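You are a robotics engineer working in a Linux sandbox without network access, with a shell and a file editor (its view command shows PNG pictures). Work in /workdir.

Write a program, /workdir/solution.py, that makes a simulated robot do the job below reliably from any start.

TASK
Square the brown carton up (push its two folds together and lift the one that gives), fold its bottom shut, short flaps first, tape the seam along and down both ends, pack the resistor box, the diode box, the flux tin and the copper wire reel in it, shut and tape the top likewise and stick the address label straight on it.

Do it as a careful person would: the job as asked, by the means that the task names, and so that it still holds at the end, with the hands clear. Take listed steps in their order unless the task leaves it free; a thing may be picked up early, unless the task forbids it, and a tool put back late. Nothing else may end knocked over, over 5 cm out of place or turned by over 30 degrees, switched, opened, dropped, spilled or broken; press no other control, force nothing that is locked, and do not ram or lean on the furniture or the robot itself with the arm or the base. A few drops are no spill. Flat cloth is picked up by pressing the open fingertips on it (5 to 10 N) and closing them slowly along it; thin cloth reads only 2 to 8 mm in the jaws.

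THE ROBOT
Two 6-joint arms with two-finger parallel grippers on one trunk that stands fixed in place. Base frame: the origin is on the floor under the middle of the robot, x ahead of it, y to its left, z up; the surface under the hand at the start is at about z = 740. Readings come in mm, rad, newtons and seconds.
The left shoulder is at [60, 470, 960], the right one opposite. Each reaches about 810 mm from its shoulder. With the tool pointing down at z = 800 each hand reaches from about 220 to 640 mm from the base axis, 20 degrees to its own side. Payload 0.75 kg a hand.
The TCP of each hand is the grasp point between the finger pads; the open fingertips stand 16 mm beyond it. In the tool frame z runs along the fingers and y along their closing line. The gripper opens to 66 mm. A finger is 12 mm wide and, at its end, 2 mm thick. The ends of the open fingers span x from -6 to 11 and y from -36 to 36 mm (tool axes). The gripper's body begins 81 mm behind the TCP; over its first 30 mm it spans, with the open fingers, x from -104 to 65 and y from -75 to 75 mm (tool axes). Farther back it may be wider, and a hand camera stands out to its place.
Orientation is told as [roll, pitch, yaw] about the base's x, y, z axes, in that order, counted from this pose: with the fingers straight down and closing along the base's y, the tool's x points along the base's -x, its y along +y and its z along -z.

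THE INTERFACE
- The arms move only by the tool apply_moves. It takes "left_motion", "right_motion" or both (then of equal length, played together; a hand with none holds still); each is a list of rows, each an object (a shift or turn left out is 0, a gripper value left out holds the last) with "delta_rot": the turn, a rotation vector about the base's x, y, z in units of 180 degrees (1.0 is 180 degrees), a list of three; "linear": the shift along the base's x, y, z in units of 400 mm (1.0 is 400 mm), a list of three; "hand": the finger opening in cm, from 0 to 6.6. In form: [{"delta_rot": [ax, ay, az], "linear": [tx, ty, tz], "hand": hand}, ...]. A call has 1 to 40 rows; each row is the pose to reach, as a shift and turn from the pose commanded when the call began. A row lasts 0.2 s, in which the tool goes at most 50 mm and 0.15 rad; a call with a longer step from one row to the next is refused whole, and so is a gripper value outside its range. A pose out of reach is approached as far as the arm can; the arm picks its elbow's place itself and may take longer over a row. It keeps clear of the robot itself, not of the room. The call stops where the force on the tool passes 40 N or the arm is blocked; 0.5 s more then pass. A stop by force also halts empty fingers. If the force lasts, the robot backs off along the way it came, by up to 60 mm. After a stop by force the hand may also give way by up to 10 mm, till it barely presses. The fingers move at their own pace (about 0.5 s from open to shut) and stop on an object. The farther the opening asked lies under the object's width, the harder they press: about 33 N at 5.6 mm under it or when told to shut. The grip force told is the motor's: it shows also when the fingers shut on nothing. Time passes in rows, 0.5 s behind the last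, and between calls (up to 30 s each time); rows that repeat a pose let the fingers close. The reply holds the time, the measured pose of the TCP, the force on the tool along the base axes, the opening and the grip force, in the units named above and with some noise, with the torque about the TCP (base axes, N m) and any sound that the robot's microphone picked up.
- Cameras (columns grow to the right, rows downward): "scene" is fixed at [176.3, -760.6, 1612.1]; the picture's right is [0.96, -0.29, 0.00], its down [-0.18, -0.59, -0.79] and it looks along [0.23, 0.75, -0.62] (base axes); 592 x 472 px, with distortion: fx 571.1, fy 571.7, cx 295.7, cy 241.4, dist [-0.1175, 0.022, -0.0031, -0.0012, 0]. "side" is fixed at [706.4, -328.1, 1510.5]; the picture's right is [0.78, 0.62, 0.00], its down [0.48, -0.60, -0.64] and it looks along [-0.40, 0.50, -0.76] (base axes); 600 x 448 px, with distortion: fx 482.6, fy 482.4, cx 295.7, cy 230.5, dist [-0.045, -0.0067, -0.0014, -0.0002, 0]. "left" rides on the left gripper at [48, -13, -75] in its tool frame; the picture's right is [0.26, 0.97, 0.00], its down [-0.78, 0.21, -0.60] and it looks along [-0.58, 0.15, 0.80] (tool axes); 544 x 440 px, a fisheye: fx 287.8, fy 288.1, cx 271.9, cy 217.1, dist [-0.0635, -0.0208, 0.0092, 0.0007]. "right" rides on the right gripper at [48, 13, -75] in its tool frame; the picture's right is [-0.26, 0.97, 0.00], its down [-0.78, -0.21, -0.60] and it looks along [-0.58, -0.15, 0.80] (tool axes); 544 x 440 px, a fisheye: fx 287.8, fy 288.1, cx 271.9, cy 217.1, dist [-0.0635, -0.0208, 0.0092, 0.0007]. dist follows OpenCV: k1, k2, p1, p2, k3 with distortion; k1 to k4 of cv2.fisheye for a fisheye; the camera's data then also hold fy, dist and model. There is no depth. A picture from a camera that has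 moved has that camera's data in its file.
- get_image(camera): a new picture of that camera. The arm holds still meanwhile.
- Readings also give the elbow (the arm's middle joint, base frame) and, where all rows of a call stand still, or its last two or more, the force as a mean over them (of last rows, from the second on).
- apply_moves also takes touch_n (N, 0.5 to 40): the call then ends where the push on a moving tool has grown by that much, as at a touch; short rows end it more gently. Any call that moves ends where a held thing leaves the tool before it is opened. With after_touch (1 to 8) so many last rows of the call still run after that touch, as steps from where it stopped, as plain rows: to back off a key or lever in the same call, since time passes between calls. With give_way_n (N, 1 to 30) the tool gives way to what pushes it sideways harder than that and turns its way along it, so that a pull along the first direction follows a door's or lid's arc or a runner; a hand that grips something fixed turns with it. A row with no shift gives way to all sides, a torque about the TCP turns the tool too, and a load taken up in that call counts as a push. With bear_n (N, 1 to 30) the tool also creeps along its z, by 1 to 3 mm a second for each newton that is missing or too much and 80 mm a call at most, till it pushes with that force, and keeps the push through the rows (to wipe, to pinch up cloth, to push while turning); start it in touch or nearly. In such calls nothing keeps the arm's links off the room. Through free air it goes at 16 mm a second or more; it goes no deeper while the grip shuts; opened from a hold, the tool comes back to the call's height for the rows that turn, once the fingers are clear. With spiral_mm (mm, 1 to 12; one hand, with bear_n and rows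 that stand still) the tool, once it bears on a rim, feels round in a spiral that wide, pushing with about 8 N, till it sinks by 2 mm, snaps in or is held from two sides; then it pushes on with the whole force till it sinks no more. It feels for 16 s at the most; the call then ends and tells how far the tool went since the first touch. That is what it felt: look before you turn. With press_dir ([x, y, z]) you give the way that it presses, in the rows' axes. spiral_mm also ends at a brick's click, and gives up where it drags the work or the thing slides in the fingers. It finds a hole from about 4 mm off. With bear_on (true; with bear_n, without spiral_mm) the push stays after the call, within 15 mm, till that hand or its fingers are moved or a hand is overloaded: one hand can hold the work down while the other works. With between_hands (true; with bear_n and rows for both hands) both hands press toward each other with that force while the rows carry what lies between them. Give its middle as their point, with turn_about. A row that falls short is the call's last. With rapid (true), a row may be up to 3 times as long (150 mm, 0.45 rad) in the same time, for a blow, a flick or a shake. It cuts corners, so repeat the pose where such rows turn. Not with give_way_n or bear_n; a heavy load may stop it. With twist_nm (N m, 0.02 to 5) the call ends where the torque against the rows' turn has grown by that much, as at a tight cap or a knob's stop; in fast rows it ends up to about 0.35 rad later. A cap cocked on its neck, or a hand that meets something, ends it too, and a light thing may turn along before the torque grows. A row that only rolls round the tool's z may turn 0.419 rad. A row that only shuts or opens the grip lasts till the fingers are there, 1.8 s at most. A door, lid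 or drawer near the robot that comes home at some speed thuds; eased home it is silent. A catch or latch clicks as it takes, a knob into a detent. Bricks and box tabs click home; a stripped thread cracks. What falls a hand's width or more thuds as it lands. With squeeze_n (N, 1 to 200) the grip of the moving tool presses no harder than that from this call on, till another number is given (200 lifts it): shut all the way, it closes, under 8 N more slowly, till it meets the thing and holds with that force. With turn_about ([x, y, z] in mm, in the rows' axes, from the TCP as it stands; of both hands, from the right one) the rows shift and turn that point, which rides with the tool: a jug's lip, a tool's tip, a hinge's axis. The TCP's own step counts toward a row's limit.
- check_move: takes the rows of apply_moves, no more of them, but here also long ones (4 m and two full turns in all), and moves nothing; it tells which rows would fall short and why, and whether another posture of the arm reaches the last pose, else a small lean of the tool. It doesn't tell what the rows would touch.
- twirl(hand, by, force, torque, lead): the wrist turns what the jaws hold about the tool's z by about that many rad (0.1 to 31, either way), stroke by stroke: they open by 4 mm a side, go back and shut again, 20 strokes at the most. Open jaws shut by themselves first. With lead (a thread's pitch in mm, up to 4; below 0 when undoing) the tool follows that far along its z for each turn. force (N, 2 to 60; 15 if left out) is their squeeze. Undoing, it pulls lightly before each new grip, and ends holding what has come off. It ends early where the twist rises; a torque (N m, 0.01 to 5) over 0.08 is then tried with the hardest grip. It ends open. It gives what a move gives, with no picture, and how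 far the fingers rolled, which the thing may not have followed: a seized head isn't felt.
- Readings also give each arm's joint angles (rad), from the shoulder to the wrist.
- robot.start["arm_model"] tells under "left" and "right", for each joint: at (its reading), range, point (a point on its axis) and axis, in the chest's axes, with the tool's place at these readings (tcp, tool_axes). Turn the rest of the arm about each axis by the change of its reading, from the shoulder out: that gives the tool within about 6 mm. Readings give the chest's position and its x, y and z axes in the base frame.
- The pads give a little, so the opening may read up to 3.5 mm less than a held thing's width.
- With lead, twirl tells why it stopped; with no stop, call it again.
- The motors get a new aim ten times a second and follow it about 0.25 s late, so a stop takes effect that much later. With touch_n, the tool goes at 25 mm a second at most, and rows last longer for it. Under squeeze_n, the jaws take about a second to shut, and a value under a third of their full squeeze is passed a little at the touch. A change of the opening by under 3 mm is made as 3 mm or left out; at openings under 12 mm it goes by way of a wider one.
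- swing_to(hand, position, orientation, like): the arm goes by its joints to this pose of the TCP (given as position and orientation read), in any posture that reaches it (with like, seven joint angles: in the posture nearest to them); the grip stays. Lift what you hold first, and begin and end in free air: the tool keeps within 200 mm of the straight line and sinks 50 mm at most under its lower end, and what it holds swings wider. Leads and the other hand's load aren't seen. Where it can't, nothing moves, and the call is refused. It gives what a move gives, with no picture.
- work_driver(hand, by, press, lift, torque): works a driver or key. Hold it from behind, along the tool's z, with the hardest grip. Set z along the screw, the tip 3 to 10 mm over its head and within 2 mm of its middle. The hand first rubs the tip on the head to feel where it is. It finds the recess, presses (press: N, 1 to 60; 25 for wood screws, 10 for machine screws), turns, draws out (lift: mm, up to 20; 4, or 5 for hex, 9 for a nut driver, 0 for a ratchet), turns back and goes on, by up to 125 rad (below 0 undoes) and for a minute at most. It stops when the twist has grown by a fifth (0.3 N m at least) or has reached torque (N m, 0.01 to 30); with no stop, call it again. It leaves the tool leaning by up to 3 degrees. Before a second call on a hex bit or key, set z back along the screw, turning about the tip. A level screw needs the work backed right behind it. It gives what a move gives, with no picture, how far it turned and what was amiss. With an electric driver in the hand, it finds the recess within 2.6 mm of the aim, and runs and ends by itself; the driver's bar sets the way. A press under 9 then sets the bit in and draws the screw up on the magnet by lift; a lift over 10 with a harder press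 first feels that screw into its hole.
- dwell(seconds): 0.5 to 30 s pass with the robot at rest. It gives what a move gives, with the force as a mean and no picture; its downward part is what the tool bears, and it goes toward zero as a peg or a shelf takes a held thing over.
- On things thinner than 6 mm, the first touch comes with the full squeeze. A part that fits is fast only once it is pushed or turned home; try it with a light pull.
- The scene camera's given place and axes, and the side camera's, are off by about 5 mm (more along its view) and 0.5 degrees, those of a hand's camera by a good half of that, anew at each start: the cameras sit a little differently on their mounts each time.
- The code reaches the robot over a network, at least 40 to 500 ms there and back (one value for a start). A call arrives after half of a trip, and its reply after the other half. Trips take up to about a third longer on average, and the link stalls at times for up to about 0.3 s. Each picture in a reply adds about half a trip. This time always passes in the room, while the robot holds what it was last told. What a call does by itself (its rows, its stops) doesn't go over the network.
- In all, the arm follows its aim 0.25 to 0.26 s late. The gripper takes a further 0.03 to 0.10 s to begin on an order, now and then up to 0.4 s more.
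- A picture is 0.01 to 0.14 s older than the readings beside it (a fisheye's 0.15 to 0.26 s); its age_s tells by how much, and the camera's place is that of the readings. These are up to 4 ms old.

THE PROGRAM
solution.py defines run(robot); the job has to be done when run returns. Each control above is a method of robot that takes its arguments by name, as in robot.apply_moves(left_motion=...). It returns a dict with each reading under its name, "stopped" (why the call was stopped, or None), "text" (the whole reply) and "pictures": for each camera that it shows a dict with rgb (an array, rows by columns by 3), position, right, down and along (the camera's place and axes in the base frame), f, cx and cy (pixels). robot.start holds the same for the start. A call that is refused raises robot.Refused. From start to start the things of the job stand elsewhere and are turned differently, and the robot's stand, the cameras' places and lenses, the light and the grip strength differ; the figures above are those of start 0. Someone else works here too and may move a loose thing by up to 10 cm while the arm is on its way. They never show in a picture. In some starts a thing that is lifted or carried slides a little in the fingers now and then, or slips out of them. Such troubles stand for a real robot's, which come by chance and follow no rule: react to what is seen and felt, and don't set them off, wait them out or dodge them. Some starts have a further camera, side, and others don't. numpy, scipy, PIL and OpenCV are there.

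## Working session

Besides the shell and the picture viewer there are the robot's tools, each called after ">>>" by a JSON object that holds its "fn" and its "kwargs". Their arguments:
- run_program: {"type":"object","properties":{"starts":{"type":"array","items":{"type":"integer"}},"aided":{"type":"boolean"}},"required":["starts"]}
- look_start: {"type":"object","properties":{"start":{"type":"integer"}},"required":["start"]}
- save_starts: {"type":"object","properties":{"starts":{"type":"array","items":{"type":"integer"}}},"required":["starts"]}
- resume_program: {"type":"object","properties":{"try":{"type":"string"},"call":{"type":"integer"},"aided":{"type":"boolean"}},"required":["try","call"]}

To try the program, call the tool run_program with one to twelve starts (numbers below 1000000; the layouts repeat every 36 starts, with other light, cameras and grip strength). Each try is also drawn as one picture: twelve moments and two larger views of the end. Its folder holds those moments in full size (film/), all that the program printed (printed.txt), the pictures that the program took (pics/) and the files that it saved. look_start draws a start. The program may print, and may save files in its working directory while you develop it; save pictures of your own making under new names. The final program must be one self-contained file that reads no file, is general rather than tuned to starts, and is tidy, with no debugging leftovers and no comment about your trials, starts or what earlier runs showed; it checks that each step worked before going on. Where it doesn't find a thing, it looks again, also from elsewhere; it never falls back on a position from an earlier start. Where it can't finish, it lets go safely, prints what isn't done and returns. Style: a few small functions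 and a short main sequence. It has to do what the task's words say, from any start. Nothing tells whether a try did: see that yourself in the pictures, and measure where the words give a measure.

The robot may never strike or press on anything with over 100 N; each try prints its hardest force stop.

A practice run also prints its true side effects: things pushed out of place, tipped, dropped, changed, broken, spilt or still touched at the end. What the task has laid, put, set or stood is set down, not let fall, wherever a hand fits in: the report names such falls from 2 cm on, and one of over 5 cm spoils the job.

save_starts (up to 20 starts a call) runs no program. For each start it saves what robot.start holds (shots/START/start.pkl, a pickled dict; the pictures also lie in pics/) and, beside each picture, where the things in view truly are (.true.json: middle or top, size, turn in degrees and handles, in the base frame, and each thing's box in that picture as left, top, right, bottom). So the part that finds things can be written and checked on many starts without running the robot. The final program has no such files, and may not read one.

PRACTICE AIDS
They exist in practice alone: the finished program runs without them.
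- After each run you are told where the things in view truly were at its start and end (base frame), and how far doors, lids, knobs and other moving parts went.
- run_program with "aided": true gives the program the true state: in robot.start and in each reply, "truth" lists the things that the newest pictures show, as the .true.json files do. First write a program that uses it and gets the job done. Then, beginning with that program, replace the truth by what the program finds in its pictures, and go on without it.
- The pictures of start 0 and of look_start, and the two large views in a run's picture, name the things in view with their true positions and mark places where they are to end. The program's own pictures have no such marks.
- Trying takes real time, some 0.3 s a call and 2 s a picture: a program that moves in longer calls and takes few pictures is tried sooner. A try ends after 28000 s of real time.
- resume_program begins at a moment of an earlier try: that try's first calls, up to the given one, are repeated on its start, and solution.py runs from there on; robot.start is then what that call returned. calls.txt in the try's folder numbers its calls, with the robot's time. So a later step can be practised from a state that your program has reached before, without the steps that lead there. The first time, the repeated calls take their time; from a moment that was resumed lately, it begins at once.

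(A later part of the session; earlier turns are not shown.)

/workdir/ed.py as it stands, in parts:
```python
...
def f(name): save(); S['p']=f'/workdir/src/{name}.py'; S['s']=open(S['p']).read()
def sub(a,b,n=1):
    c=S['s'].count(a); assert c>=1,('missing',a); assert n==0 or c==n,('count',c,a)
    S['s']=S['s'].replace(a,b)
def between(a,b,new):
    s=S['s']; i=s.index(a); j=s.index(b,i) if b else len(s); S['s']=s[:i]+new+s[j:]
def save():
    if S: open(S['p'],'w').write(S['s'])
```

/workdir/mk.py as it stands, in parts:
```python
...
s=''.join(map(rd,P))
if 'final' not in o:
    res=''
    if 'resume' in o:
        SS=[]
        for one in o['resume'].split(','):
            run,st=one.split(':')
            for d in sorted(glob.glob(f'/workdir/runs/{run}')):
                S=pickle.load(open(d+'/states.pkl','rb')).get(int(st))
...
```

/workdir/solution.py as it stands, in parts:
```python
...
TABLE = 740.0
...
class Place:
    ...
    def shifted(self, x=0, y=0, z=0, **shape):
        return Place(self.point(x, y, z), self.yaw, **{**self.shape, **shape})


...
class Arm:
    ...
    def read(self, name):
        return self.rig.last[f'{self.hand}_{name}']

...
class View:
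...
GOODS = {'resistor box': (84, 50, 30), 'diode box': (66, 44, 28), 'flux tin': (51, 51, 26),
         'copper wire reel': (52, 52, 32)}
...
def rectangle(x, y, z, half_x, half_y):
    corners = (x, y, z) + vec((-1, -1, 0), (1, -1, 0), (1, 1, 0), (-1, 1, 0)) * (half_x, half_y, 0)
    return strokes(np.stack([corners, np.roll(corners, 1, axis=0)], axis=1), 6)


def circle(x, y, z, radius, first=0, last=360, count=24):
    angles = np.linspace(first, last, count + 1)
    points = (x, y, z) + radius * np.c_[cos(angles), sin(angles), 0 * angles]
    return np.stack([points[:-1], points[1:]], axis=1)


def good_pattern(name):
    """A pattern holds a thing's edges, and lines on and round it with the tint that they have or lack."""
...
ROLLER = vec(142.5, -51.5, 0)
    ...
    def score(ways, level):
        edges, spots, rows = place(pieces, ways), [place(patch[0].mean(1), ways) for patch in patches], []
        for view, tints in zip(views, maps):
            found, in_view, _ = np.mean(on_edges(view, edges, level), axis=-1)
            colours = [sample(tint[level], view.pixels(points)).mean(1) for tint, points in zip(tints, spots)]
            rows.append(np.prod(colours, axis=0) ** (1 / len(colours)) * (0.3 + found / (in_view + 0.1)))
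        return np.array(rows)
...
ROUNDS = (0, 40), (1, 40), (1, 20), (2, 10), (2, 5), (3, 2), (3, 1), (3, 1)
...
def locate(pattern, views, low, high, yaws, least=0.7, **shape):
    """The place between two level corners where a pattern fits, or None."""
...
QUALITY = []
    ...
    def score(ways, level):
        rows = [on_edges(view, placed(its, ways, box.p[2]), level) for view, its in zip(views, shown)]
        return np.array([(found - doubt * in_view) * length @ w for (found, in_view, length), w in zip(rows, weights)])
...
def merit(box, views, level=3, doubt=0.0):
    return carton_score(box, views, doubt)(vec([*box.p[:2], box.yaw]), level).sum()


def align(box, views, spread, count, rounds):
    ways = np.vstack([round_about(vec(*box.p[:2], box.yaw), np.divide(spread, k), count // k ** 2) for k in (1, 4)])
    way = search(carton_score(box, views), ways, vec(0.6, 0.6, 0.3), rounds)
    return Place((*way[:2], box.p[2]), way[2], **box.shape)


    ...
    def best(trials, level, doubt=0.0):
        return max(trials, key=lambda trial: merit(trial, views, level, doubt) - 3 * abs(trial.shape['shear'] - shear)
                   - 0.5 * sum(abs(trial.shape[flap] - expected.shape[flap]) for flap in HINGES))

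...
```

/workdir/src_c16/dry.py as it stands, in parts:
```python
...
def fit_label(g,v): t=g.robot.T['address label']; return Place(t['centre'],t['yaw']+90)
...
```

```bash
cd /workdir && cat src/p3b_fit.py; awk 'length>120{print FILENAME": "FNR": "length}' src/p*.py; sed -n 120,169p src/dev.py | cut -c1-200
```

```text
# ---------------------------------------------------------------- what pictures show

BLURS = (6, 3, 1.5, 0.7)
# Colours as hues() tells them, less the table's, and how much each of the three values may differ.
TINTS = {'blue': ((-0.6, -0.73, -0.3), (0.3, 0.35, 0.8)), 'red': ((0.68, -0.2, -0.65), (0.3, 0.25, 0.8)),
         'yellow': ((0.08, 0.85, 0), (0.2, 0.4, 0.6)), 'orange': ((0.22, 0.5, -0.4), (0.15, 0.3, 0.6)),
         'black': ((-0.18, -0.29, -1.5), (0.2, 0.2, 0.7)), 'pale': ((-0.22, -0.35, 0.2), (0.18, 0.18, 0.6)),
         'maroon': ((0.55, -0.22, -1.3), (0.3, 0.25, 0.9)), 'card': ((0, 0, -0.15), (0.1, 0.15, 0.35)),
         'slit': ((0, 0, -1.2), (0.3, 0.3, 0.6))}


def blurred(image, sigma):
    return cv2.GaussianBlur(np.float32(image), (0, 0), sigma)


def sample(image, pixels):
    """An image's values at pixels; 0 outside it."""
    flat = np.float32(pixels).reshape(-1, 2)
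    rows = np.resize(flat, (len(flat) // 1000 + 1, 1000, 2))
    values = cv2.remap(image, rows, None, cv2.INTER_LINEAR).reshape(-1, *image.shape[2:])
    return values[:len(flat)].reshape(pixels.shape[:-1] + image.shape[2:])


def hues(view):
    """How red, how yellow and how bright each pixel is."""
    red, green, blue = cv2.split(np.log(blurred(view.rgb, 0.7) + 8))
    return np.dstack([red - green, green - blue, green])


def blind_spots(views):
    """Where a hand's pictures never show anything but its own black fingers and their rim."""
    brightest = np.max([cv2.blur(view.rgb[..., 1], (3, 3)) for view in views], axis=0)
    dark = brightest < 0.45 * np.sort(brightest, axis=None)[-30000]
    return cv2.dilate(np.uint8(dark), np.ones((7, 7))) > 0


def table_colour(views, blind):
    spots = np.mgrid[300:640:10, -130:580:10, TABLE:TABLE + 1].reshape(3, -1).T
    found = np.vstack([sample(hues(view) * ~blind[..., None], view.pixels(spots)) for view in views])
    return np.median(found[found[:, 2] > 3], axis=0)


def prepare(view, blind, table):
    """Give a view its edges, from much blurred to sharp: their strength at twice their angle, and 1 if not blind."""
    view.blind, view.hues = blind, hues(view) - np.float32(table)
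    dx, dy = (cv2.Sobel(view.hues, -1, *order) for order in ((1, 0), (0, 1)))
    power = (dx * dx + dy * dy).sum(2)
    usual = blurred(power, 3) + 8 * np.median(power[~blind])
    edges = np.dstack([(dy * dy - dx * dx).sum(2), -2 * (dx * dy).sum(2), usual]) * (~blind / usual)[..., None]
    view.edges = [blurred(edges, sigma) for sigma in BLURS]
    return view


def tint_maps(view, tint, wanted):
    """How much each pixel has a tint, or lacks it, from much blurred to sharp."""
    middle, spread = TINTS[tint]
    like = np.exp(-norm((view.hues - middle) / spread) ** 4 / 4)
    return [blurred((like if wanted else 1 - like) * ~view.blind, sigma) for sigma in BLURS]


def on_edges(view, pieces, level):
    """For each piece of a line: how well it lies on an edge that runs its way, whether it is in view, its length."""
    ends = view.pixels(pieces)
    run, middle = (ends[..., 1, :] - ends[..., 0, :]) @ (1, 1j) + 0.01, (ends[..., 0, :] + ends[..., 1, :]) / 2
    found = sample(view.edges[level], middle)
    return (found[..., :2] @ (1, -1j) * run / run.conj()).real, found[..., 2], abs(run)


# ---------------------------------------------------------------- patterns, and where they fit

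def strokes(ends, count=8):
    """Lines cut into short pieces, all given by their ends."""
    ends = np.reshape(ends, (-1, 2, 3))
    points = np.linspace(ends[:, 0], ends[:, 1], count + 1)
    return np.stack([points[:-1], points[1:]], axis=2).reshape(-1, 2, 3)


def rectangle(x, y, z, half_x, half_y):
    corners = (x, y, z) + vec((-1, -1, 0), (1, -1, 0), (1, 1, 0), (-1, 1, 0)) * (half_x, half_y, 0)
    return strokes(np.stack([corners, np.roll(corners, 1, axis=0)], axis=1), 6)


def circle(x, y, z, radius, first=0, last=360, count=24):
    angles = np.linspace(first, last, count + 1)
    points = (x, y, z) + radius * np.c_[cos(angles), sin(angles), 0 * angles]
    return np.stack([points[:-1], points[1:]], axis=1)


def good_pattern(name):
    """A pattern holds a thing's edges, and lines on and round it with the tint that they have or lack."""
    (x, y, z), tint = vec(*GOODS[name]) / 2, dict(zip(GOODS, ('blue', 'red', 'yellow', 'black')))[name]
    if x == y:
        return [circle(0, 0, z, x)], [(circle(0, 0, z, x - 5), tint, True), (circle(0, 0, z, x + 6), tint, False)]
    return ([rectangle(0, 0, z, x, y), rectangle(0, -0.24 * y, z, x - 3, 0.62 * y)],
            [(rectangle(0, 0, z, x - 1.5, y - 1.5), tint, True), (rectangle(x / 2, 0.7 * y, z, x / 3, 2), tint, True),
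             (rectangle(0, -0.24 * y, z, x - 7, 0.4 * y), 'pale', True)])


LABEL = ([rectangle(0, 0, 0, 57, 38)],
         [(rectangle(0, 0, 0, 52, 33), 'pale', True), (rectangle(0, 0, 0, 62, 43), 'pale', False)])
SLITS = strokes([(-125, 35, 3), (-53, 35, 3), (53, 35, 3), (125, 35, 3)])
FLAT = ([rectangle(0, 0, 3, 127, 187), SLITS],
        [(SLITS, 'slit', True), (np.vstack([SLITS + 10 * Y, SLITS - 10 * Y, SLITS * (0.35, 1, 1)]), 'card', True)])
# The tape gun from above: its handle, the roll on its hub, and the roller.
ROLLER = vec(142.5, -51.5, 0)
GUN = ([rectangle(-89, -18, 15, 64, 11), circle(39, 9.5, 25, 36), circle(39, 9.5, 25, 53), circle(*ROLLER + 27 * Z, 11)],
       [(rectangle(-89, -18, 18, 59, 6), 'red', True), (circle(39, 9.5, 25, 30), 'red', True),
        (circle(39, 9.5, 25, 45), 'orange', True)])
# The gun when it has fallen on its face: the plate hides most of the roll.
UPSET_GUN = ([rectangle(-89, 18, 15, 64, 11), circle(39, -9.5, 23, 53, -160, -20, 10),
              strokes([(-36, 33, 29), (-36, -23, 29)])],
             [(rectangle(-95, 18, 18, 53, 6), 'red', True), (circle(39, -9.5, 23, 45, -140, -40, 8), 'orange', True),
              (circle(39, 15, 29, 15), 'red', False)])
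# The gun when it has fallen on its edge.
TIPPED_GUN = ([rectangle(-90, 0, 0, 62, 15), rectangle(39, 0, 30, 48, 24)],
              [(rectangle(-90, 0, 0, 50, 4), 'red', True), (rectangle(39, 0, 50, 25, 12), 'orange', True)])
# The gun from below, as the hand that holds it sees it: the end of its plate, the handle and the roll.
HELD_GUN = ([strokes([(-36.3, -33, -29), (-36.3, 23, -29), (-36.3, -33, -25.5), (-36.3, 23, -25.5),
                      (-36.3, 23, -29), (0, 23, -29), (-152, -25, -10), (-152, -11, -10),
                      (-145, -7.2, -11), (-45, -7.2, -11), (-145, -28.8, -11), (-45, -28.8, -11)]),
             circle(39, 9.5, 26, 53, 125, 188, 8), circle(39, 9.5, -23, 53.3, 90, 135, 4)],
            [(rectangle(-96, -18, -13, 51, 7), 'maroon', True), (circle(39, 9.5, 18, 53, 120, 165, 4), 'orange', True),
             (strokes([(-147, -3, -13), (-45, -3, -13), (-157, -25, -10), (-157, -11, -10)]), 'maroon', False)])


def pattern_score(pattern, views, place):
    """A function that tells how well a pattern fits in each view; place(points, ways) puts it in the room."""
    pieces, patches = np.vstack(pattern[0]), pattern[1]
    maps = [[tint_maps(view, *patch[1:]) for patch in patches] for view in views]

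    def score(ways, level):
        edges, spots, rows = place(pieces, ways), [place(patch[0].mean(1), ways) for patch in patches], []
        for view, tints in zip(views, maps):
            found, in_view, _ = np.mean(on_edges(view, edges, level), axis=-1)
            colours = [sample(tint[level], view.pixels(points)).mean(1) for tint, points in zip(tints, spots)]
            rows.append(np.prod(colours, axis=0) ** (1 / len(colours)) * (0.3 + found / (in_view + 0.1)))
        return np.array(rows)
    return score


def best_of(score, ways, level, count):
    scores = np.hstack([score(some, level).sum(0) for some in np.array_split(ways, len(ways) // 500 + 1)])
    return ways[np.argsort(-scores)[:count]]


def search(score, ways, step, rounds):
    """Improve the best ways by trying others round each; a round gives the sharpness and how many are kept."""
    rng = np.random.default_rng(0)
    for level, kept in rounds:
        best = best_of(score, ways, level, kept)[:, None]
        near = np.hstack([best, best + rng.normal(size=(len(best), 16 + 60 // kept, len(step))) * step * BLURS[level]])
        ways = near[range(len(best)), score(np.vstack(near), level).sum(0).reshape(len(best), -1).argmax(1)]
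    return ways[0]


ROUNDS = (0, 40), (1, 40), (1, 20), (2, 10), (2, 5), (3, 2), (3, 1), (3, 1)


def round_about(way, spread, count):
    return np.vstack([way, way + np.random.default_rng(0).uniform(-1, 1, (count, len(way))) * spread])


def placed(points, ways, z):
    """Points of a thing for each of its ways (x, y, yaw) to stand."""
    R = Rotation.from_euler('z', ways[:, 2:], degrees=True).as_matrix()
    moved = points.reshape(-1, 3) @ R.transpose(0, 2, 1) + np.c_[ways[:, :2], np.full(len(ways), z)][:, None]
    return moved.reshape(len(ways), *points.shape)


def in_hand(points, ways):
    """Points of the gun in the tool frame, for each way (its angle, the TCP's place on it) to hold it."""
    R = Rotation.from_euler('y', ways[:, :1], degrees=True).as_matrix() @ DOWN
    return ((points.reshape(-1, 3) - ways[:, None, 1:]) @ R.transpose(0, 2, 1)).reshape(len(ways), *points.shape)


def locate(pattern, views, low, high, yaws, least=0.7, **shape):
    """The place between two level corners where a pattern fits, or None."""
    score = pattern_score(pattern, views, lambda points, ways: placed(points, ways, low[2]))
    grid = np.mgrid[low[0]:high[0]:7, low[1]:high[1]:7, :1].reshape(3, -1).T
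    ways = best_of(score, np.vstack([grid + (0, 0, yaw) for yaw in yaws]), 0, 1500)
    way = search(score, ways, vec(0.6, 0.6, np.ptp(yaws) ** 0.5 / 20), ROUNDS[1:])
    QUALITY[:] = score(way[None], 3)[:, 0]
    if score(way[None], 3).max() > least:
        return Place((*way[:2], low[2]), way[2], **shape)


QUALITY = []


def fit_good(g, name, views):
    length, width, height = size = GOODS[name]
    yaws = range(-180, 180, 20) if length > width else [0]
    return locate(good_pattern(name), views, (230, -200, TABLE + height / 2), (720, 420), yaws, size=size)


def fit_packed(g, name, views):
    length, width, height = size = GOODS[name]
    yaws, (x, y, _) = range(-180, 180, 20) if length > width else [0], g.carton.p
    return locate(good_pattern(name), views, (x - 100, y - 70, TABLE + 8 + height / 2), (x + 100, y + 70), yaws, size=size)


def fit_label(g, views):
    return locate(LABEL, views, (450, -150, TABLE + 75), (680, 220), range(-30, 31, 10), 0.85)


def fit_stuck(g, views):
    top = g.carton.point(0, 0, 55)
    return locate(LABEL, views, top - (80, 80, 0), top + (80, 80, 0), g.carton.yaw + np.arange(-30, 31, 10), 0.6)


def fit_gun(g, views):
    """The gun with its face up (1), down (-1) or to one side (0), or None."""
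    if not g.gun:
        return locate(GUN, views, (300, 380, TABLE + 29), (650, 700), range(-40, 41, 8), 1, face=1)
    for pattern, height, least, face in ((GUN, 29, 1, 1), (UPSET_GUN, 27, 0.8, -1), (TIPPED_GUN, 45, 0.6, 0)):
        gun = locate(pattern, views, (300, 330, TABLE + height), (650, 700), range(-120, 121, 10), least, face=face)
        if gun:
            return gun


def fit_grip(g, view):
    """The angle that the gun has swung by in the jaws, and its roller in the tool frame."""
    p, R = view.tool
    score = pattern_score(HELD_GUN, [view], lambda points, ways: p + in_hand(points, ways) @ R.T)
    way = search(score, round_about(vec(112, -105, -18, -3), (30, 25, 2, 16), 6000), vec(0.2, 0.4, 0.15, 0.3), ROUNDS)
    QUALITY[:] = score(way[None], 3)[:, 0]
    if score(way[None], 3).max() > 0.7:
        return way[0], in_hand(ROLLER, way[None])[0]


# ---------------------------------------------------------------- fitting the carton

def in_sight(eye, pieces, blocks):
    """The pieces that no block hides from an eye."""
    p, R, half = map(np.array, zip(*blocks))
    start, way = (eye - p)[:, None] @ R, (pieces.mean(1) - eye) @ R + 1e-9
    reach = (half[:, None] - 0.3) / abs(way)
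    enter, leave = (-start / way - reach).max(2), (-start / way + reach).min(2)
    return pieces[~(enter < np.minimum(leave, 1)).any(0)]


def shares(ends):
    """A weight for each piece in a picture, so that pieces on top of each other count once."""
    a, b = np.complex64(ends @ (1, 1j)).T
    run = b - a + 0.01
    off = ((a + b)[:, None] - (a + b)) / (2 * run)
    i, j = np.nonzero((abs(off.real) < 0.5) & (abs(off.imag) < 6 / abs(run)))
    return 1 / np.bincount(i, np.exp(-(off.imag[i, j] * abs(run[j])) ** 2 / 8) * np.cos(np.angle(run[i] / run[j])) ** 8)


def carton_score(box, views, doubt=0.0):
    """A function that tells, in pixels of edge, how well a carton of this shape fits at ways near its own."""
    plates = carton_plates(box.shape)
    edges = edges_of(plates)
    pieces = strokes(edges[norm(edges[:, 1] - edges[:, 0]) > 6])
    shown = [in_sight(box.local(view.p), pieces, plates) for view in views]
    weights = [shares(view.pixels(box.p + its @ box.R.T)) for view, its in zip(views, shown)]

    def score(ways, level):
        rows = [on_edges(view, placed(its, ways, box.p[2]), level) for view, its in zip(views, shown)]
        return np.array([(found - doubt * in_view) * length @ w for (found, in_view, length), w in zip(rows, weights)])
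    return score


def merit(box, views, level=3, doubt=0.0):
    return carton_score(box, views, doubt)(vec([*box.p[:2], box.yaw]), level).sum()


def align(box, views, spread, count, rounds):
    ways = np.vstack([round_about(vec(*box.p[:2], box.yaw), np.divide(spread, k), count // k ** 2) for k in (1, 4)])
    way = search(carton_score(box, views), ways, vec(0.6, 0.6, 0.3), rounds)
    return Place((*way[:2], box.p[2]), way[2], **box.shape)


def refine(expected, views):
    """Move the carton, shear it and turn its flaps till it fits."""
    def best(trials, level, doubt=0.0):
        return max(trials, key=lambda trial: merit(trial, views, level, doubt) - 3 * abs(trial.shape['shear'] - shear)
                   - 0.5 * sum(abs(trial.shape[flap] - expected.shape[flap]) for flap in HINGES))

    shear = expected.shape['shear']
    box = align(expected, views, (120, 110, 36), 6000, ROUNDS[:5])
    box = best([align(box.shifted(shear=shear + more), views, (12, 12, 4), 150, ROUNDS[4:7]) for more in range(-8, 9, 4)], 2)
    folded = expected.shape['left'] > 38
    if folded:
        box = best([box.shifted(left=angle, right=angle) for angle in (47, 90)], 2, 0.2)
    loose = () if box.shape['lie'] != 'standing' or box.shape['left'] == 90 else ('left', 'right') if folded else HINGES
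    for level, changes in ((1, range(-54, 55, 6)), (2, range(-9, 10, 3)), (3, range(-2, 3))):
        for flap in loose:
            most = 115 if HINGES[flap][0][0] else 62
            box = best([box.shifted(**{flap: min(most, box.shape[flap] + more)}) for more in changes], level)
        box = best([box.shifted(shear=box.shape['shear'] + more) for more in range(-2, 3)], max(level, 2))
        box = align(box, views, (0, 0, 0), 0, [(max(level, 2), 1)] * 3)
    return box


def fit_carton(g, views):
    """The carton as it is expected, or else lying as it did when it was last seen, or None."""
    guesses = [g.carton] + [g.seen] * bool(g.seen and abs(g.seen.p[2] - g.carton.p[2]) > 5)
    for guess in guesses:
        if guess is None or guess.shape['shear'] < 10:
            flat = locate(FLAT, views, (270, 90, TABLE + 5), (610, 400), range(-40, 41, 5), 0.55, **FLAT_SHAPE)
            return flat and align(flat, views, (3, 3, 1), 50, ROUNDS[4:])
        box = refine(guess, views)
        QUALITY[:] = [merit(box, views) / (merit(box, views) - merit(box, views, doubt=1))]
        if merit(box, views, doubt=0.48) > 0:
            return box


# Spots that the tape has to cover, in the shut carton's frame, each with the normal of its face.
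SEAM = np.array([(114, 0, z, *X) for z in (13, 30, 45)] + [(x, 0, 55, *Z) for x in np.linspace(102, -102, 13)]
                + [(-114, 0, z, *-X) for z in (45, 30, 13)])


def tape_seen(box, views):
    """Whether each spot of the seam is more orange than the card to both sides of it."""
    points, normals = box.p + SEAM[:, :3] @ box.R.T, SEAM[:, 3:] @ box.R.T
    seen = np.zeros(len(SEAM), bool)
    for view in views:
        across = points[:, None] + np.outer((-45, -11, 11, 45), box.R[:, 1])
        red, _, blue = sample(np.float32(cv2.blur(view.rgb, (3, 3))), view.pixels(across)).T
        pale = (blue + 1) / (red + 1)
        facing = ((view.p - points) * normals).sum(1) > 0.2 * norm(view.p - points)
        seen |= facing & (pale[1:3].min(0) < 0.82 * pale[[0, 3]].min(0))
    return seen
src/p3b_fit.py: 108: 121
src/p3b_fit.py: 201: 123
src/p3b_fit.py: 285: 125
_roll_tape = roll_tape
def roll_tape(g, box):
    n = CALLS[0]; _roll_tape(g, box); print('rips', [l.count('rip') for l in open('dev.txt') if ' . ' in l and 'roll_tape' in l and int(l.split()[0]) > n and 'rip' in l])
_go = Arm.go
def trace(g, want):
    T = truths(g, [], lambda T: 'red tape gun' in T and len(wall_centres(T)[1]) == 4); t = T.get('red tape gun'); a, C = wall_centres(T)
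    if not t or len(C) < 4: return say('TRACE none')
    c = sum(C.values()) / 4; u = C['left'] - C['right']; yaw = (np.degrees(np.arctan2(u[1], u[0])) + 65) % 180 - 65; top = Place(c + 55 * Z, yaw)
    d = vec(*t['centre']) - t['handles'][0]; d /= norm(d); y = g.left.pose()[1][:, 1]; z = np.cross(d, y); z /= norm(z); z *= np.sign(z @ g.left.pose()[1] @ gun_axes(g.grip[0])[:, 2])
    G = np.c_[d, np.cross(z, d), z] @ turn(Z, -10.4); r = top.local(t['centre'] + G @ ROLLER); A = top.R.T @ G
    say('TRACE want', I(want), 'roller', I(r), 'axis x%.0f z%.0f' % (np.degrees(A[0, 2]), np.degrees(A[2, 2])), 'lean %.0f' % np.degrees(np.arctan2(-A[0, 0], -A[2, 0])), 'box', I(c[:2]), '%.1f' % yaw,
        'flaps', I([T[k]['now'] for k in T if ('front' in k or 'back' in k) and 'flap' in k and T[k]['centre'][2] > c[2]]), g.sounds.replace('heard:', ''))
def go(self, *poses, **k):
    f = sys._getframe(1); _go(self, *poses, **k)
    if TRACE and f.f_code.co_name == 'roll': s = self.rig.sounds; trace(self.rig, f.f_locals['points'][-1]); self.rig.sounds = s
Arm.go = go
_tape_seen = tape_seen
def tape_seen(box, views):
    r = _tape_seen(box, views); LOG.append(dict(kind='tape', views=[v.record for v in views], true=plain(box), where=whence(), call=CALLS[0])); return r
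_untaped = untaped
def untaped(g):
    r = _untaped(g); print('bare', r); return r if 'tape' in REAL else []
def run(robot):
    g = Rig(robot); AIDED[0] = 'truth' in robot.start; first = 0
    try:
        if RESUME:
            S = min(pickle.loads(zlib.decompress(base64.b64decode(RESUME))), key=lambda S: sum(norm(d['q'] - d['offsets'] - g.arms[h].joints()) for h, d in S['arms'].items()) + abs(S.get('t', g.last['
            vars(g).update(rich(S['g']))
            for h, d in S['arms'].items(): vars(g.arms[h]).update(d)
        else:
            CAMS[:] = list(robot.start['pictures'])
            for arm in g.arms.values(): arm.anchor()
        for k, stage in enumerate(STAGES):
            if k < first: continue
            STATES[k] = dict(state(g), stage=k); STATES[k] = pickle.loads(pickle.dumps(STATES[k])); say('STAGE', k, stage, 't%d' % g.last['t'])
            if k == STOP: break
            eval(stage)
        else: g.travel({}); print('DONE t%d' % g.last['t'])
    except (Setback, Unfinished) as what:
        print('Not done:', what, 'stage', k)
        if not QUIT: withdraw(g)
    finally:
        pickle.dump(STATES, open('states.pkl', 'wb')); pickle.dump(LOG, open('log.pkl', 'wb'))
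SHUT = ['fold_shorts(g)', 'fold_longs(g)', 'tape(g)']
STAGES = (['calibrate(g)', 'clear_table(g)', 'square_up(g)', 'stand_on_top(g)', 'push_shorts_singly(g)'] + SHUT + ['tip_over(g)', 'stand_on_bottom(g)', 'pack_all(g)'] + SHUT + ['stick_label(g)'])
_withdraw = withdraw
def withdraw(g):
    FAILS.append(1)
    if len(FAILS) == QUIT: raise Unfinished('QUIT')
    _withdraw(g)
```

```bash
cd /workdir && python3 - <<'EOF'
from ed import *
f('p3b_fit')
sub("""    QUALITY[:] = score(way[None], 3)[:, 0]
""","",2)
sub("""QUALITY = []


""","")
sub("""        QUALITY[:] = [merit(box, views) / (merit(box, views) - merit(box, views, doubt=1))]
""","")
sub("""GUN = ([rectangle(-89, -18, 15, 64, 11), circle(39, 9.5, 25, 36), circle(39, 9.5, 25, 53), circle(*ROLLER + 27 * Z, 11)],
""","""GUN = ([rectangle(-89, -18, 15, 64, 11), circle(39, 9.5, 25, 36), circle(39, 9.5, 25, 53),
        circle(*ROLLER + 27 * Z, 11)],
""")
between("def fit_good(g, name, views):","def fit_label(","""def locate_good(name, views, low, high, floor):
    length, width, height = size = GOODS[name]
    yaws = range(-180, 180, 20) if length > width else [0]
    return locate(good_pattern(name), views, (*low, floor + height / 2), high, yaws, size=size)


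def fit_good(g, name, views):
    return locate_good(name, views, (230, -200), (720, 420), TABLE)


def fit_packed(g, name, views):
    return locate_good(name, views, g.carton.p[:2] - (100, 70), g.carton.p[:2] + (100, 70), TABLE + 8)


""")
sub("""    box = best([align(box.shifted(shear=shear + more), views, (12, 12, 4), 150, ROUNDS[4:7]) for more in range(-8, 9, 4)], 2)
""","""    box = best([align(box.shifted(shear=shear + more), views, (12, 12, 4), 150, ROUNDS[4:7])
                for more in range(-8, 9, 4)], 2)
""")
save()
s=open('mk.py').read()
s=s.replace("if 'final' not in o:\n","""if 'final' not in o:
    s=s.replace("    if score(way[None], 3).max() >","    QUALITY[:] = score(way[None], 3)[:, 0]\\n    if score(way[None], 3).max() >").replace("        if merit(box, views, doubt=0.48)","        QUALITY[:] = [merit(box, views) / (merit(box, views) - merit(box, views, doubt=1))]\\n        if merit(box, views, doubt=0.48)")+"\\nQUALITY = []\\n"
""")
open('mk.py','w').write(s)
EOF
python3 mk.py && grep -c QUALITY solution.py; python3 mk.py final && grep -c QUALITY solution.py; awk 'length>120{print FNR": "length}' solution.py; wc solution.py; python3 -m pyflakes solution.py 2>&1 | head; python3 src/dry.py "0,7" x | cut -c1-150 | head -30
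```

```text
5
0
 1986 11225 84936 solution.py
python3.13: No module named pyflakes
0  r 322,143 NOROOM  d 362,37 >348,-13,-30  f 406,-71 >411,-90,-90  r 322,143 NOROOM  c 324,-79 >348,-97,-90  r 322,143 NOROOM  d 348,-13 >383,-27,0  
      clear_table/park/pick/straddle : lfeeder 11
      clear_table/park/set_down : lfeeder 8
      square_up/cage_folds : ltable 0, rtable -9, rfeeder -4, rgoods -15
      square_up/pop/press_folds : ltable -5
      tip_over : rfeeder -5
      pack_all/pack_goods/pack/pick : lfeeder 8
      pack_all/pack_goods/pack/pick/straddle : lfeeder 6
      shut/fold_shorts/push_shorts/fold : rlim 7
      shut/tape/line_up/steer : rfeeder -2
      stick_label/take_label : rfeeder -5
      stick_label/lay_label : rcarton -21
7  r 333,11 >369,-51,-120 RAKE d r  d 483,-2 >467,-65,-60 DETOUR et_do 57 DETOUR et_do 49 DETOUR et_do 63  calls 832 pics 106 t 1413 cpu 12
      clear_table/park/set_down : rfeeder -1
      square_up/cage_folds : ltable 1, rtable -9, rgoods -19
      square_up/pop/press_folds : ltable -5
      pack_all/pack_goods/pack/pick : lfeeder 8
      pack_all/pack_goods/pack/pick/straddle : lfeeder 9
      shut/fold_shorts/push_shorts/fold : rlim 7
      stick_label/take_label : rfeeder -5
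      stick_label/lay_label : rcarton -15
```

```bash
cd /workdir && ls runs | sed 's/.*_start//' | sort -n | uniq | tr '\n' ' '; ls shots | sort -n | tr '\n' ' '; cp solution.py final_v1.py
```

```text
0 1 2 3 4 5 6 7 8 9 10 11 12 13 14 15 16 17 18 19 20 21 22 23 24 25 26 27 28 29 30 31 32 33 34 35 44 48 49 52 53 57 62 0 1 2 3 4 5 6 7 8 9 10 11 12 13 14 15 16 17 18 19 20 21 22 23 24 25 26 27 28 29 30 31 32 33 34 35 
```

>>> {"fn": "run_program", "kwargs": {"starts": [1008,1009,1010,1011,1012,1013,1014,1015,1017,1018,1026,1027]}}

```text
start 1008: the program ran to its end; ended at 2164 s after 998 calls; force stops 0; side effects: none; picture: runs/109_start1008/film.png
truly, at the start (base frame, mm): resistor box middle [322.0, 143.0, 755.0], turned 92.0 degrees; brown carton inside top [443.0, 332.0, 818.0], turned -81.0 degrees; diode box middle [362.0, 37.0, 754.0], turned -105.0 degrees; flux tin middle [406.0, -71.0, 753.0], turned -173.0 degrees; copper wire reel middle [324.0, -79.0, 756.0], turned 95.0 degrees; address label middle [490.0, -16.0, 815.0], turned -94.0 degrees; brown carton left bottom flap middle [398.0, 360.0, 748.0], turned to 0.0 degrees (shut 90.0, open 0.0); red tape gun middle [452.0, 548.0, 769.0], turned 3.0 degrees; brown carton left wall middle [482.0, 373.0, 748.0], turned to 2.0 degrees (shut 90.0, open 0.0); brown carton front bottom flap middle [400.0, 325.0, 742.0], turned to 0.0 degrees (shut 90.0, open 0.0); brown carton right bottom flap middle [432.0, 143.0, 744.0], turned to -0.0 degrees (shut 90.0, open 0.0); brown carton back bottom flap middle [422.0, 177.0, 751.0], turned to 0.0 degrees (shut 90.0, open 0.0); label feeder middle [516.0, -18.0, 777.0], turned -94.0 degrees; black banana plug middle [329.0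, -192.0, 746.0], turned 90.0 degrees; brown carton left top flap middle [566.0, 386.0, 748.0], turned to 0.0 degrees (shut 90.0, open 0.0); blue banana plug middle [391.0, -189.0, 746.0], turned 90.0 degrees
truly, at the end (base frame, mm): brown carton middle [420.0, 124.0, 792.0], turned -146.0 degrees; resistor box middle [367.0, 143.0, 761.0], turned -53.0 degrees; diode box middle [415.0, 171.0, 760.0], turned -50.0 degrees; flux tin middle [321.0, 201.0, 760.0], turned -25.0 degrees; copper wire reel middle [364.0, 232.0, 762.0], turned 0.0 degrees; address label middle [391.0, 157.0, 845.0], turned -55.0 degrees; green banana plug middle [298.0, -225.0, 746.0], turned 90.0 degrees; red banana plug middle [360.0, -227.0, 746.0], turned 90.0 degrees; black banana plug middle [329.0, -192.0, 746.0], turned 90.0 degrees; brown carton back top flap middle [350.0, 216.0, 843.0], turned to 90.1 degrees (shut 90.0, open 0.0); blue banana plug middle [391.0, -189.0, 746.0], turned 90.0 degrees; yellow banana plug middle [422.0, -223.0, 746.0], turned 90.0 degrees; brown carton left top flap middle [437.0, 226.0, 835.0], turned to 95.6 degrees (shut 90.0, open 0.0); brown carton back wall middle [329.0, 248.0, 792.0], turned to 92.6 degrees (shut 90.0, open 0.0); brown carton front top flap middle [399.0, 156.0, 843.0], turned to 90.5 degrees (shut 90.0, open 0.0); red tape gun middle [446.0, 543.0, 769.0], turned 2.0 degrees
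truly, parts that move: brown carton left bottom flap turns from 90 (shut) to 0 (open) degrees: 0 at the start, 0 to 165.3 on the way, 89.7 at the end; brown carton left wall turns from 90 (shut) to 0 (open) degrees: 2 at the start, 2 to 135 on the way, 87.4 at the end; brown carton front bottom flap turns from 90 (shut) to 0 (open) degrees: 0 at the start, -0.7 to 90.5 on the way, 90 at the end; brown carton right bottom flap turns from 90 (shut) to 0 (open) degrees: -0 at the start, -0 to 165.8 on the way, 89.7 at the end; brown carton back bottom flap turns from 90 (shut) to 0 (open) degrees: 0 at the start, -7.3 to 90.6 on the way, 90 at the end; brown carton left top flap turns from 90 (shut) to 0 (open) degrees: 0 at the start, -7.3 to 164 on the way, 95.6 at the end; brown carton right wall turns from 90 (shut) to 0 (open) degrees: 2 at the start, 2 to 135 on the way, 87.4 at the end; brown carton back wall turns from 90 (shut) to 0 (open) degrees: 178 at the start, 45 to 178 on the way, 92.6 at the end
move the flux tin out of the way: it is not in the fingers

start 1009: the program ran to its end; ended at 1685 s after 777 calls; force stops 0; side effects: none; picture: runs/109_start1009/film.png
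truly, at the start (base frame, mm): resistor box middle [595.0, 183.0, 755.0], turned -86.0 degrees; brown carton inside top [376.0, 333.0, 818.0], turned -88.0 degrees; diode box middle [393.0, -93.0, 754.0], turned -174.0 degrees; flux tin middle [307.0, 24.0, 753.0], turned -7.0 degrees; copper wire reel middle [471.0, 22.0, 756.0], turned -63.0 degrees; address label middle [575.0, -29.0, 815.0], turned -92.0 degrees; brown carton left bottom flap middle [335.0, 367.0, 748.0], turned to 0.0 degrees (shut 90.0, open 0.0); brown carton left wall middle [420.0, 370.0, 748.0], turned to 2.0 degrees (shut 90.0, open 0.0); brown carton front bottom flap middle [332.0, 332.0, 742.0], turned to 0.0 degrees (shut 90.0, open 0.0); brown carton left top flap middle [505.0, 372.0, 748.0], turned to 0.0 degrees (shut 90.0, open 0.0); brown carton front top flap middle [510.0, 337.0, 742.0], turned to 0.0 degrees (shut 90.0, open 0.0); red tape gun middle [498.0, 543.0, 769.0], turned -2.0 degrees; brown carton back wall middle [425.0, 185.0, 751.0], turned to 178.0 degrees (shut 90.0, open 0.0); brown carton back bottom flap middle [336.0, 182.0, 751.0], turned to 0.0 degrees (shut 90.0, open 0.0); wiring chart middle [688.0, -390.0, 894.0], turned -90.0 degrees; brown carton back top flap middle [514.0, 187.0, 751.0], turned to 0.0 degrees (shut 90.0, open 0.0)
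truly, at the end (base frame, mm): brown carton middle [420.0, 123.0, 792.0], turned -146.0 degrees; resistor box middle [368.0, 144.0, 761.0], turned -52.0 degrees; brown carton inside top [377.0, 187.0, 748.0], turned -146.0 degrees; diode box middle [422.0, 173.0, 760.0], turned -55.0 degrees; flux tin middle [315.0, 197.0, 760.0], turned 106.0 degrees; copper wire reel middle [364.0, 233.0, 762.0], turned 47.0 degrees; address label middle [393.0, 156.0, 845.0], turned -56.0 degrees; green banana plug middle [298.0, -224.0, 746.0], turned 90.0 degrees; red banana plug middle [360.0, -226.0, 746.0], turned 90.0 degrees; black banana plug middle [329.0, -191.0, 746.0], turned 90.0 degrees; brown carton back top flap middle [350.0, 215.0, 843.0], turned to 90.3 degrees (shut 90.0, open 0.0); blue banana plug middle [391.0, -188.0, 746.0], turned 90.0 degrees; yellow banana plug middle [422.0, -222.0, 746.0], turned 90.0 degrees; brown carton left top flap middle [436.0, 225.0, 834.0], turned to 98.0 degrees (shut 90.0, open 0.0); brown carton back wall middle [328.0, 247.0, 792.0], turned to 92.6 degrees (shut 90.0, open 0.0); brown carton front top flap middle [398.0, 155.0, 843.0], turned to 90.5 degrees (shut 90.0, open 0.0)
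truly, parts that move: brown carton left bottom flap turns from 90 (shut) to 0 (open) degrees: 0 at the start, 0 to 164.6 on the way, 89.7 at the end; brown carton left wall turns from 90 (shut) to 0 (open) degrees: 2 at the start, 2 to 135 on the way, 87.4 at the end; brown carton front bottom flap turns from 90 (shut) to 0 (open) degrees: 0 at the start, -1.5 to 90.5 on the way, 90 at the end; brown carton left top flap turns from 90 (shut) to 0 (open) degrees: 0 at the start, -7 to 165.6 on the way, 98 at the end; brown carton front top flap turns from 90 (shut) to 0 (open) degrees: 0 at the start, -94.4 to 90.5 on the way, 90.5 at the end; brown carton back wall turns from 90 (shut) to 0 (open) degrees: 178 at the start, 45 to 178 on the way, 92.6 at the end; brown carton back bottom flap turns from 90 (shut) to 0 (open) degrees: 0 at the start, -7.1 to 90.6 on the way, 90 at the end; brown carton back top flap turns from 90 (shut) to 0 (open) degrees: 0 at the start, -96.9 to 90.5 on the way, 90.3 at the end
pack the goods: it is not in the fingers

start 1010: the program ran to its end; ended at 1679 s after 837 calls; force stops 0; side effects: none; picture: runs/109_start1010/film.png
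truly, at the start (base frame, mm): resistor box middle [321.0, 31.0, 755.0], turned 27.0 degrees; brown carton inside top [404.0, 357.0, 818.0], turned -88.0 degrees; diode box middle [442.0, 46.0, 754.0], turned -68.0 degrees; flux tin middle [444.0, -86.0, 753.0], turned -33.0 degrees; copper wire reel middle [354.0, -105.0, 756.0], turned 40.0 degrees; address label middle [545.0, -37.0, 815.0], turned -79.0 degrees; brown carton left bottom flap middle [363.0, 391.0, 748.0], turned to 0.0 degrees (shut 90.0, open 0.0); brown carton left wall middle [448.0, 393.0, 748.0], turned to 2.0 degrees (shut 90.0, open 0.0); brown carton front bottom flap middle [360.0, 356.0, 742.0], turned to 0.0 degrees (shut 90.0, open 0.0); red tape gun middle [456.0, 549.0, 769.0], turned -1.0 degrees; brown carton left top flap middle [533.0, 395.0, 748.0], turned to 0.0 degrees (shut 90.0, open 0.0); brown carton front top flap middle [538.0, 360.0, 742.0], turned to 0.0 degrees (shut 90.0, open 0.0); blue banana plug middle [391.0, -188.0, 746.0], turned 90.0 degrees; black banana plug middle [329.0, -191.0, 746.0], turned 90.0 degrees; label feeder middle [570.0, -32.0, 777.0], turned -79.0 degrees; brown carton right bottom flap middle [369.0, 171.0, 744.0], turned to -0.0 degrees (shut 90.0, open 0.0)
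truly, at the end (base frame, mm): brown carton middle [412.0, 124.0, 792.0], turned -146.0 degrees; resistor box middle [359.0, 142.0, 762.0], turned 125.0 degrees; brown carton inside top [369.0, 188.0, 748.0], turned -146.0 degrees; diode box middle [411.0, 171.0, 760.0], turned -53.0 degrees; flux tin middle [312.0, 202.0, 760.0], turned 133.0 degrees; copper wire reel middle [355.0, 233.0, 762.0], turned -134.0 degrees; address label middle [384.0, 161.0, 845.0], turned -56.0 degrees; green banana plug middle [298.0, -224.0, 746.0], turned 90.0 degrees; red banana plug middle [360.0, -226.0, 746.0], turned 90.0 degrees; black banana plug middle [329.0, -191.0, 746.0], turned 90.0 degrees; blue banana plug middle [391.0, -188.0, 746.0], turned 90.0 degrees; brown carton back top flap middle [341.0, 216.0, 843.0], turned to 90.2 degrees (shut 90.0, open 0.0); yellow banana plug middle [422.0, -222.0, 746.0], turned 90.0 degrees; brown carton left top flap middle [428.0, 226.0, 835.0], turned to 96.7 degrees (shut 90.0, open 0.0); brown carton back wall middle [320.0, 248.0, 792.0], turned to 92.6 degrees (shut 90.0, open 0.0); brown carton left wall middle [458.0, 249.0, 792.0], turned to 87.4 degrees (shut 90.0, open 0.0)
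truly, parts that move: brown carton left bottom flap turns from 90 (shut) to 0 (open) degrees: 0 at the start, 0 to 165 on the way, 89.7 at the end; brown carton left wall turns from 90 (shut) to 0 (open) degrees: 2 at the start, 2 to 135 on the way, 87.4 at the end; brown carton front bottom flap turns from 90 (shut) to 0 (open) degrees: 0 at the start, -2.5 to 90.5 on the way, 90 at the end; brown carton left top flap turns from 90 (shut) to 0 (open) degrees: 0 at the start, -7.1 to 167 on the way, 96.7 at the end; brown carton front top flap turns from 90 (shut) to 0 (open) degrees: 0 at the start, -96.2 to 90.5 on the way, 90.5 at the end; brown carton right bottom flap turns from 90 (shut) to 0 (open) degrees: -0 at the start, -0 to 164.6 on the way, 89.7 at the end; brown carton right wall turns from 90 (shut) to 0 (open) degrees: 2 at the start, 2 to 135 on the way, 87.4 at the end; brown carton back bottom flap turns from 90 (shut) to 0 (open) degrees: 0 at the start, -8.2 to 90.5 on the way, 90 at the end
tape the seam: stopped in row 6 (left hand): the held thing left the tool; the commanded pose is now the measured one

start 1011: the program ran to its end; ended at 2153 s after 1053 calls; force stops 2, the hardest at 48 N; side effects: none; picture: runs/109_start1011/film.png
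truly, at the start (base frame, mm): resistor box middle [330.0, 0.0, 755.0], turned -151.0 degrees; brown carton inside top [414.0, 334.0, 818.0], turned -96.0 degrees; diode box middle [479.0, 16.0, 754.0], turned -110.0 degrees; flux tin middle [473.0, -76.0, 753.0], turned 138.0 degrees; copper wire reel middle [341.0, -102.0, 756.0], turned 139.0 degrees; address label middle [584.0, -27.0, 815.0], turned -84.0 degrees; brown carton left bottom flap middle [377.0, 373.0, 748.0], turned to 0.0 degrees (shut 90.0, open 0.0); brown carton left wall middle [462.0, 364.0, 748.0], turned to 2.0 degrees (shut 90.0, open 0.0); brown carton front bottom flap middle [370.0, 339.0, 742.0], turned to 0.0 degrees (shut 90.0, open 0.0); red tape gun middle [457.0, 560.0, 769.0], turned 0.0 degrees; brown carton left top flap middle [546.0, 355.0, 748.0], turned to 0.0 degrees (shut 90.0, open 0.0); brown carton front top flap middle [546.0, 320.0, 742.0], turned to 0.0 degrees (shut 90.0, open 0.0); brown carton right bottom flap middle [354.0, 154.0, 744.0], turned to -0.0 degrees (shut 90.0, open 0.0); brown carton back bottom flap middle [354.0, 190.0, 751.0], turned to 0.0 degrees (shut 90.0, open 0.0); black banana plug middle [329.0, -192.0, 746.0], turned 90.0 degrees; brown carton back wall middle [442.0, 180.0, 751.0], turned to 178.0 degrees (shut 90.0, open 0.0)
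truly, at the end (base frame, mm): brown carton middle [429.0, 120.0, 792.0], turned -146.0 degrees; resistor box middle [378.0, 144.0, 761.0], turned 126.0 degrees; diode box middle [428.0, 165.0, 760.0], turned -54.0 degrees; flux tin middle [338.0, 203.0, 759.0], turned -69.0 degrees; copper wire reel middle [385.0, 228.0, 762.0], turned -114.0 degrees; address label middle [584.0, -27.0, 815.0], turned -84.0 degrees; brown carton front top flap middle [413.0, 144.0, 868.0], turned to 49.1 degrees (shut 90.0, open 0.0); brown carton back top flap middle [355.0, 220.0, 868.0], turned to 49.3 degrees (shut 90.0, open 0.0); brown carton right top flap middle [321.0, 142.0, 832.0], turned to 100.7 degrees (shut 90.0, open 0.0); red tape gun middle [516.0, 499.0, 767.0], turned -106.0 degrees; brown carton right wall middle [291.0, 120.0, 792.0], turned to 87.4 degrees (shut 90.0, open 0.0); brown carton left top flap middle [447.0, 222.0, 833.0], turned to 99.9 degrees (shut 90.0, open 0.0); brown carton back wall middle [339.0, 244.0, 792.0], turned to 92.6 degrees (shut 90.0, open 0.0); brown carton front bottom flap middle [408.0, 152.0, 742.0], turned to 90.0 degrees (shut 90.0, open 0.0); brown carton back bottom flap middle [360.0, 212.0, 742.0], turned to 90.0 degrees (shut 90.0, open 0.0); brown carton left wall middle [477.0, 244.0, 792.0], turned to 87.4 degrees (shut 90.0, open 0.0)
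truly, parts that move: brown carton left bottom flap turns from 90 (shut) to 0 (open) degrees: 0 at the start, 0 to 169 on the way, 89.7 at the end; brown carton left wall turns from 90 (shut) to 0 (open) degrees: 2 at the start, 2 to 135 on the way, 87.4 at the end; brown carton front bottom flap turns from 90 (shut) to 0 (open) degrees: 0 at the start, -1.5 to 90.6 on the way, 90 at the end; brown carton left top flap turns from 90 (shut) to 0 (open) degrees: 0 at the start, -8.6 to 167.6 on the way, 99.9 at the end; brown carton front top flap turns from 90 (shut) to 0 (open) degrees: 0 at the start, -101.4 to 90.6 on the way, 49.1 at the end; brown carton right bottom flap turns from 90 (shut) to 0 (open) degrees: -0 at the start, -0 to 168.8 on the way, 89.7 at the end; brown carton back bottom flap turns from 90 (shut) to 0 (open) degrees: 0 at the start, -7.7 to 90.7 on the way, 90 at the end; brown carton back wall turns from 90 (shut) to 0 (open) degrees: 178 at the start, 45 to 178 on the way, 92.6 at the end
put the tape gun back: stopped in row 8 (left hand): the held thing left the tool; the commanded pose is now the measured one
put the tape gun back: the tape gun is not to be seen
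put the tape gun back: the tape gun is not to be seen
Not done: put the tape gun back.
pack the goods: stopped in row 6 (left hand): the force on the tool passed its limit at 40 N (the readings are from after the stop); the commanded pose is now the measured one
pack the goods: it is not in the fingers
pack the goods: a finger comes down on it
pack the goods: stopped in row 1 (left hand): the force on the tool passed its limit at 48 N (the readings are from after the stop); the commanded pose is now the measured one
Not done: pick the fallen tape gun up, and all that comes after it.

start 1012: the program ran to its end; ended at 1592 s after 765 calls; force stops 0; side effects: none; picture: runs/109_start1012/film.png
truly, at the start (base frame, mm): resistor box middle [323.0, 25.0, 755.0], turned 44.0 degrees; brown carton inside top [478.0, 351.0, 818.0], turned -113.0 degrees; diode box middle [432.0, 20.0, 754.0], turned -8.0 degrees; flux tin middle [405.0, -77.0, 753.0], turned 132.0 degrees; copper wire reel middle [312.0, -112.0, 756.0], turned -17.0 degrees; address label middle [579.0, -29.0, 815.0], turned -86.0 degrees; brown carton back bottom flap middle [378.0, 230.0, 751.0], turned to 0.0 degrees (shut 90.0, open 0.0); brown carton front bottom flap middle [437.0, 368.0, 742.0], turned to 0.0 degrees (shut 90.0, open 0.0); brown carton left bottom flap middle [454.0, 399.0, 748.0], turned to 0.0 degrees (shut 90.0, open 0.0); brown carton back wall middle [460.0, 196.0, 751.0], turned to 178.0 degrees (shut 90.0, open 0.0); brown carton right bottom flap middle [368.0, 197.0, 744.0], turned to -0.0 degrees (shut 90.0, open 0.0); brown carton left wall middle [533.0, 366.0, 748.0], turned to 2.0 degrees (shut 90.0, open 0.0); brown carton right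 wall middle [446.0, 163.0, 744.0], turned to 2.0 degrees (shut 90.0, open 0.0); brown carton back top flap middle [542.0, 161.0, 751.0], turned to 0.0 degrees (shut 90.0, open 0.0); brown carton front top flap middle [601.0, 299.0, 742.0], turned to 0.0 degrees (shut 90.0, open 0.0); brown carton left top flap middle [611.0, 333.0, 748.0], turned to 0.0 degrees (shut 90.0, open 0.0)
truly, at the end (base frame, mm): brown carton middle [418.0, 127.0, 792.0], turned -146.0 degrees; resistor box middle [368.0, 148.0, 761.0], turned -53.0 degrees; brown carton inside top [375.0, 191.0, 748.0], turned -146.0 degrees; diode box middle [419.0, 170.0, 760.0], turned -55.0 degrees; flux tin middle [315.0, 202.0, 760.0], turned -34.0 degrees; copper wire reel middle [362.0, 237.0, 762.0], turned -157.0 degrees; address label middle [388.0, 158.0, 845.0], turned -53.0 degrees; green banana plug middle [298.0, -225.0, 746.0], turned 90.0 degrees; red banana plug middle [360.0, -227.0, 746.0], turned 90.0 degrees; black banana plug middle [329.0, -192.0, 746.0], turned 90.0 degrees; brown carton back top flap middle [348.0, 219.0, 843.0], turned to 90.2 degrees (shut 90.0, open 0.0); blue banana plug middle [391.0, -189.0, 746.0], turned 90.0 degrees; yellow banana plug middle [422.0, -223.0, 746.0], turned 90.0 degrees; brown carton left top flap middle [435.0, 229.0, 835.0], turned to 95.7 degrees (shut 90.0, open 0.0); brown carton back wall middle [327.0, 251.0, 792.0], turned to 92.6 degrees (shut 90.0, open 0.0); red tape gun middle [451.0, 540.0, 769.0], turned 5.0 degrees
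truly, parts that move: brown carton back bottom flap turns from 90 (shut) to 0 (open) degrees: 0 at the start, -5.3 to 90.5 on the way, 90 at the end; brown carton front bottom flap turns from 90 (shut) to 0 (open) degrees: 0 at the start, -2 to 90.5 on the way, 90 at the end; brown carton left bottom flap turns from 90 (shut) to 0 (open) degrees: 0 at the start, 0 to 163.8 on the way, 89.7 at the end; brown carton back wall turns from 90 (shut) to 0 (open) degrees: 178 at the start, 45 to 178 on the way, 92.6 at the end; brown carton right bottom flap turns from 90 (shut) to 0 (open) degrees: -0 at the start, -0 to 163.1 on the way, 89.7 at the end; brown carton left wall turns from 90 (shut) to 0 (open) degrees: 2 at the start, 2 to 135 on the way, 87.4 at the end; brown carton right wall turns from 90 (shut) to 0 (open) degrees: 2 at the start, 2 to 135 on the way, 87.4 at the end; brown carton back top flap turns from 90 (shut) to 0 (open) degrees: 0 at the start, -94.6 to 90.5 on the way, 90.2 at the end

start 1013: the program ran to its end; ended at 1603 s after 734 calls; force stops 0; side effects: none; picture: runs/109_start1013/film.png
truly, at the start (base frame, mm): resistor box middle [307.0, 37.0, 755.0], turned -112.0 degrees; brown carton inside top [440.0, 340.0, 818.0], turned -86.0 degrees; diode box middle [459.0, 19.0, 754.0], turned -171.0 degrees; flux tin middle [458.0, -87.0, 753.0], turned 157.0 degrees; copper wire reel middle [367.0, -69.0, 756.0], turned -128.0 degrees; address label middle [551.0, -7.0, 815.0], turned -94.0 degrees; brown carton left bottom flap middle [398.0, 372.0, 748.0], turned to 0.0 degrees (shut 90.0, open 0.0); brown carton front bottom flap middle [396.0, 337.0, 742.0], turned to 0.0 degrees (shut 90.0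, open 0.0); brown carton left wall middle [482.0, 378.0, 748.0], turned to 2.0 degrees (shut 90.0, open 0.0); red tape gun middle [439.0, 554.0, 769.0], turned 1.0 degrees; brown carton left top flap middle [567.0, 384.0, 748.0], turned to 0.0 degrees (shut 90.0, open 0.0); brown carton front top flap middle [573.0, 349.0, 742.0], turned to 0.0 degrees (shut 90.0, open 0.0); brown carton back bottom flap middle [406.0, 188.0, 751.0], turned to 0.0 degrees (shut 90.0, open 0.0); brown carton back wall middle [495.0, 194.0, 751.0], turned to 178.0 degrees (shut 90.0, open 0.0); brown carton right bottom flap middle [412.0, 153.0, 744.0], turned to -0.0 degrees (shut 90.0, open 0.0); brown carton right wall middle [497.0, 158.0, 744.0], turned to 2.0 degrees (shut 90.0, open 0.0)
truly, at the end (base frame, mm): brown carton middle [418.0, 129.0, 792.0], turned -146.0 degrees; resistor box middle [367.0, 147.0, 761.0], turned -54.0 degrees; brown carton inside top [375.0, 192.0, 748.0], turned -146.0 degrees; diode box middle [419.0, 176.0, 760.0], turned 126.0 degrees; flux tin middle [320.0, 207.0, 760.0], turned -50.0 degrees; copper wire reel middle [364.0, 236.0, 762.0], turned 87.0 degrees; address label middle [392.0, 159.0, 845.0], turned -56.0 degrees; green banana plug middle [298.0, -225.0, 746.0], turned 90.0 degrees; red banana plug middle [360.0, -227.0, 746.0], turned 90.0 degrees; black banana plug middle [329.0, -192.0, 746.0], turned 90.0 degrees; blue banana plug middle [391.0, -189.0, 746.0], turned 90.0 degrees; yellow banana plug middle [422.0, -223.0, 746.0], turned 90.0 degrees; brown carton back top flap middle [348.0, 220.0, 843.0], turned to 90.1 degrees (shut 90.0, open 0.0); brown carton left top flap middle [434.0, 231.0, 835.0], turned to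 97.0 degrees (shut 90.0, open 0.0); brown carton back wall middle [326.0, 252.0, 792.0], turned to 92.6 degrees (shut 90.0, open 0.0); red tape gun middle [440.0, 551.0, 769.0], turned 2.0 degrees
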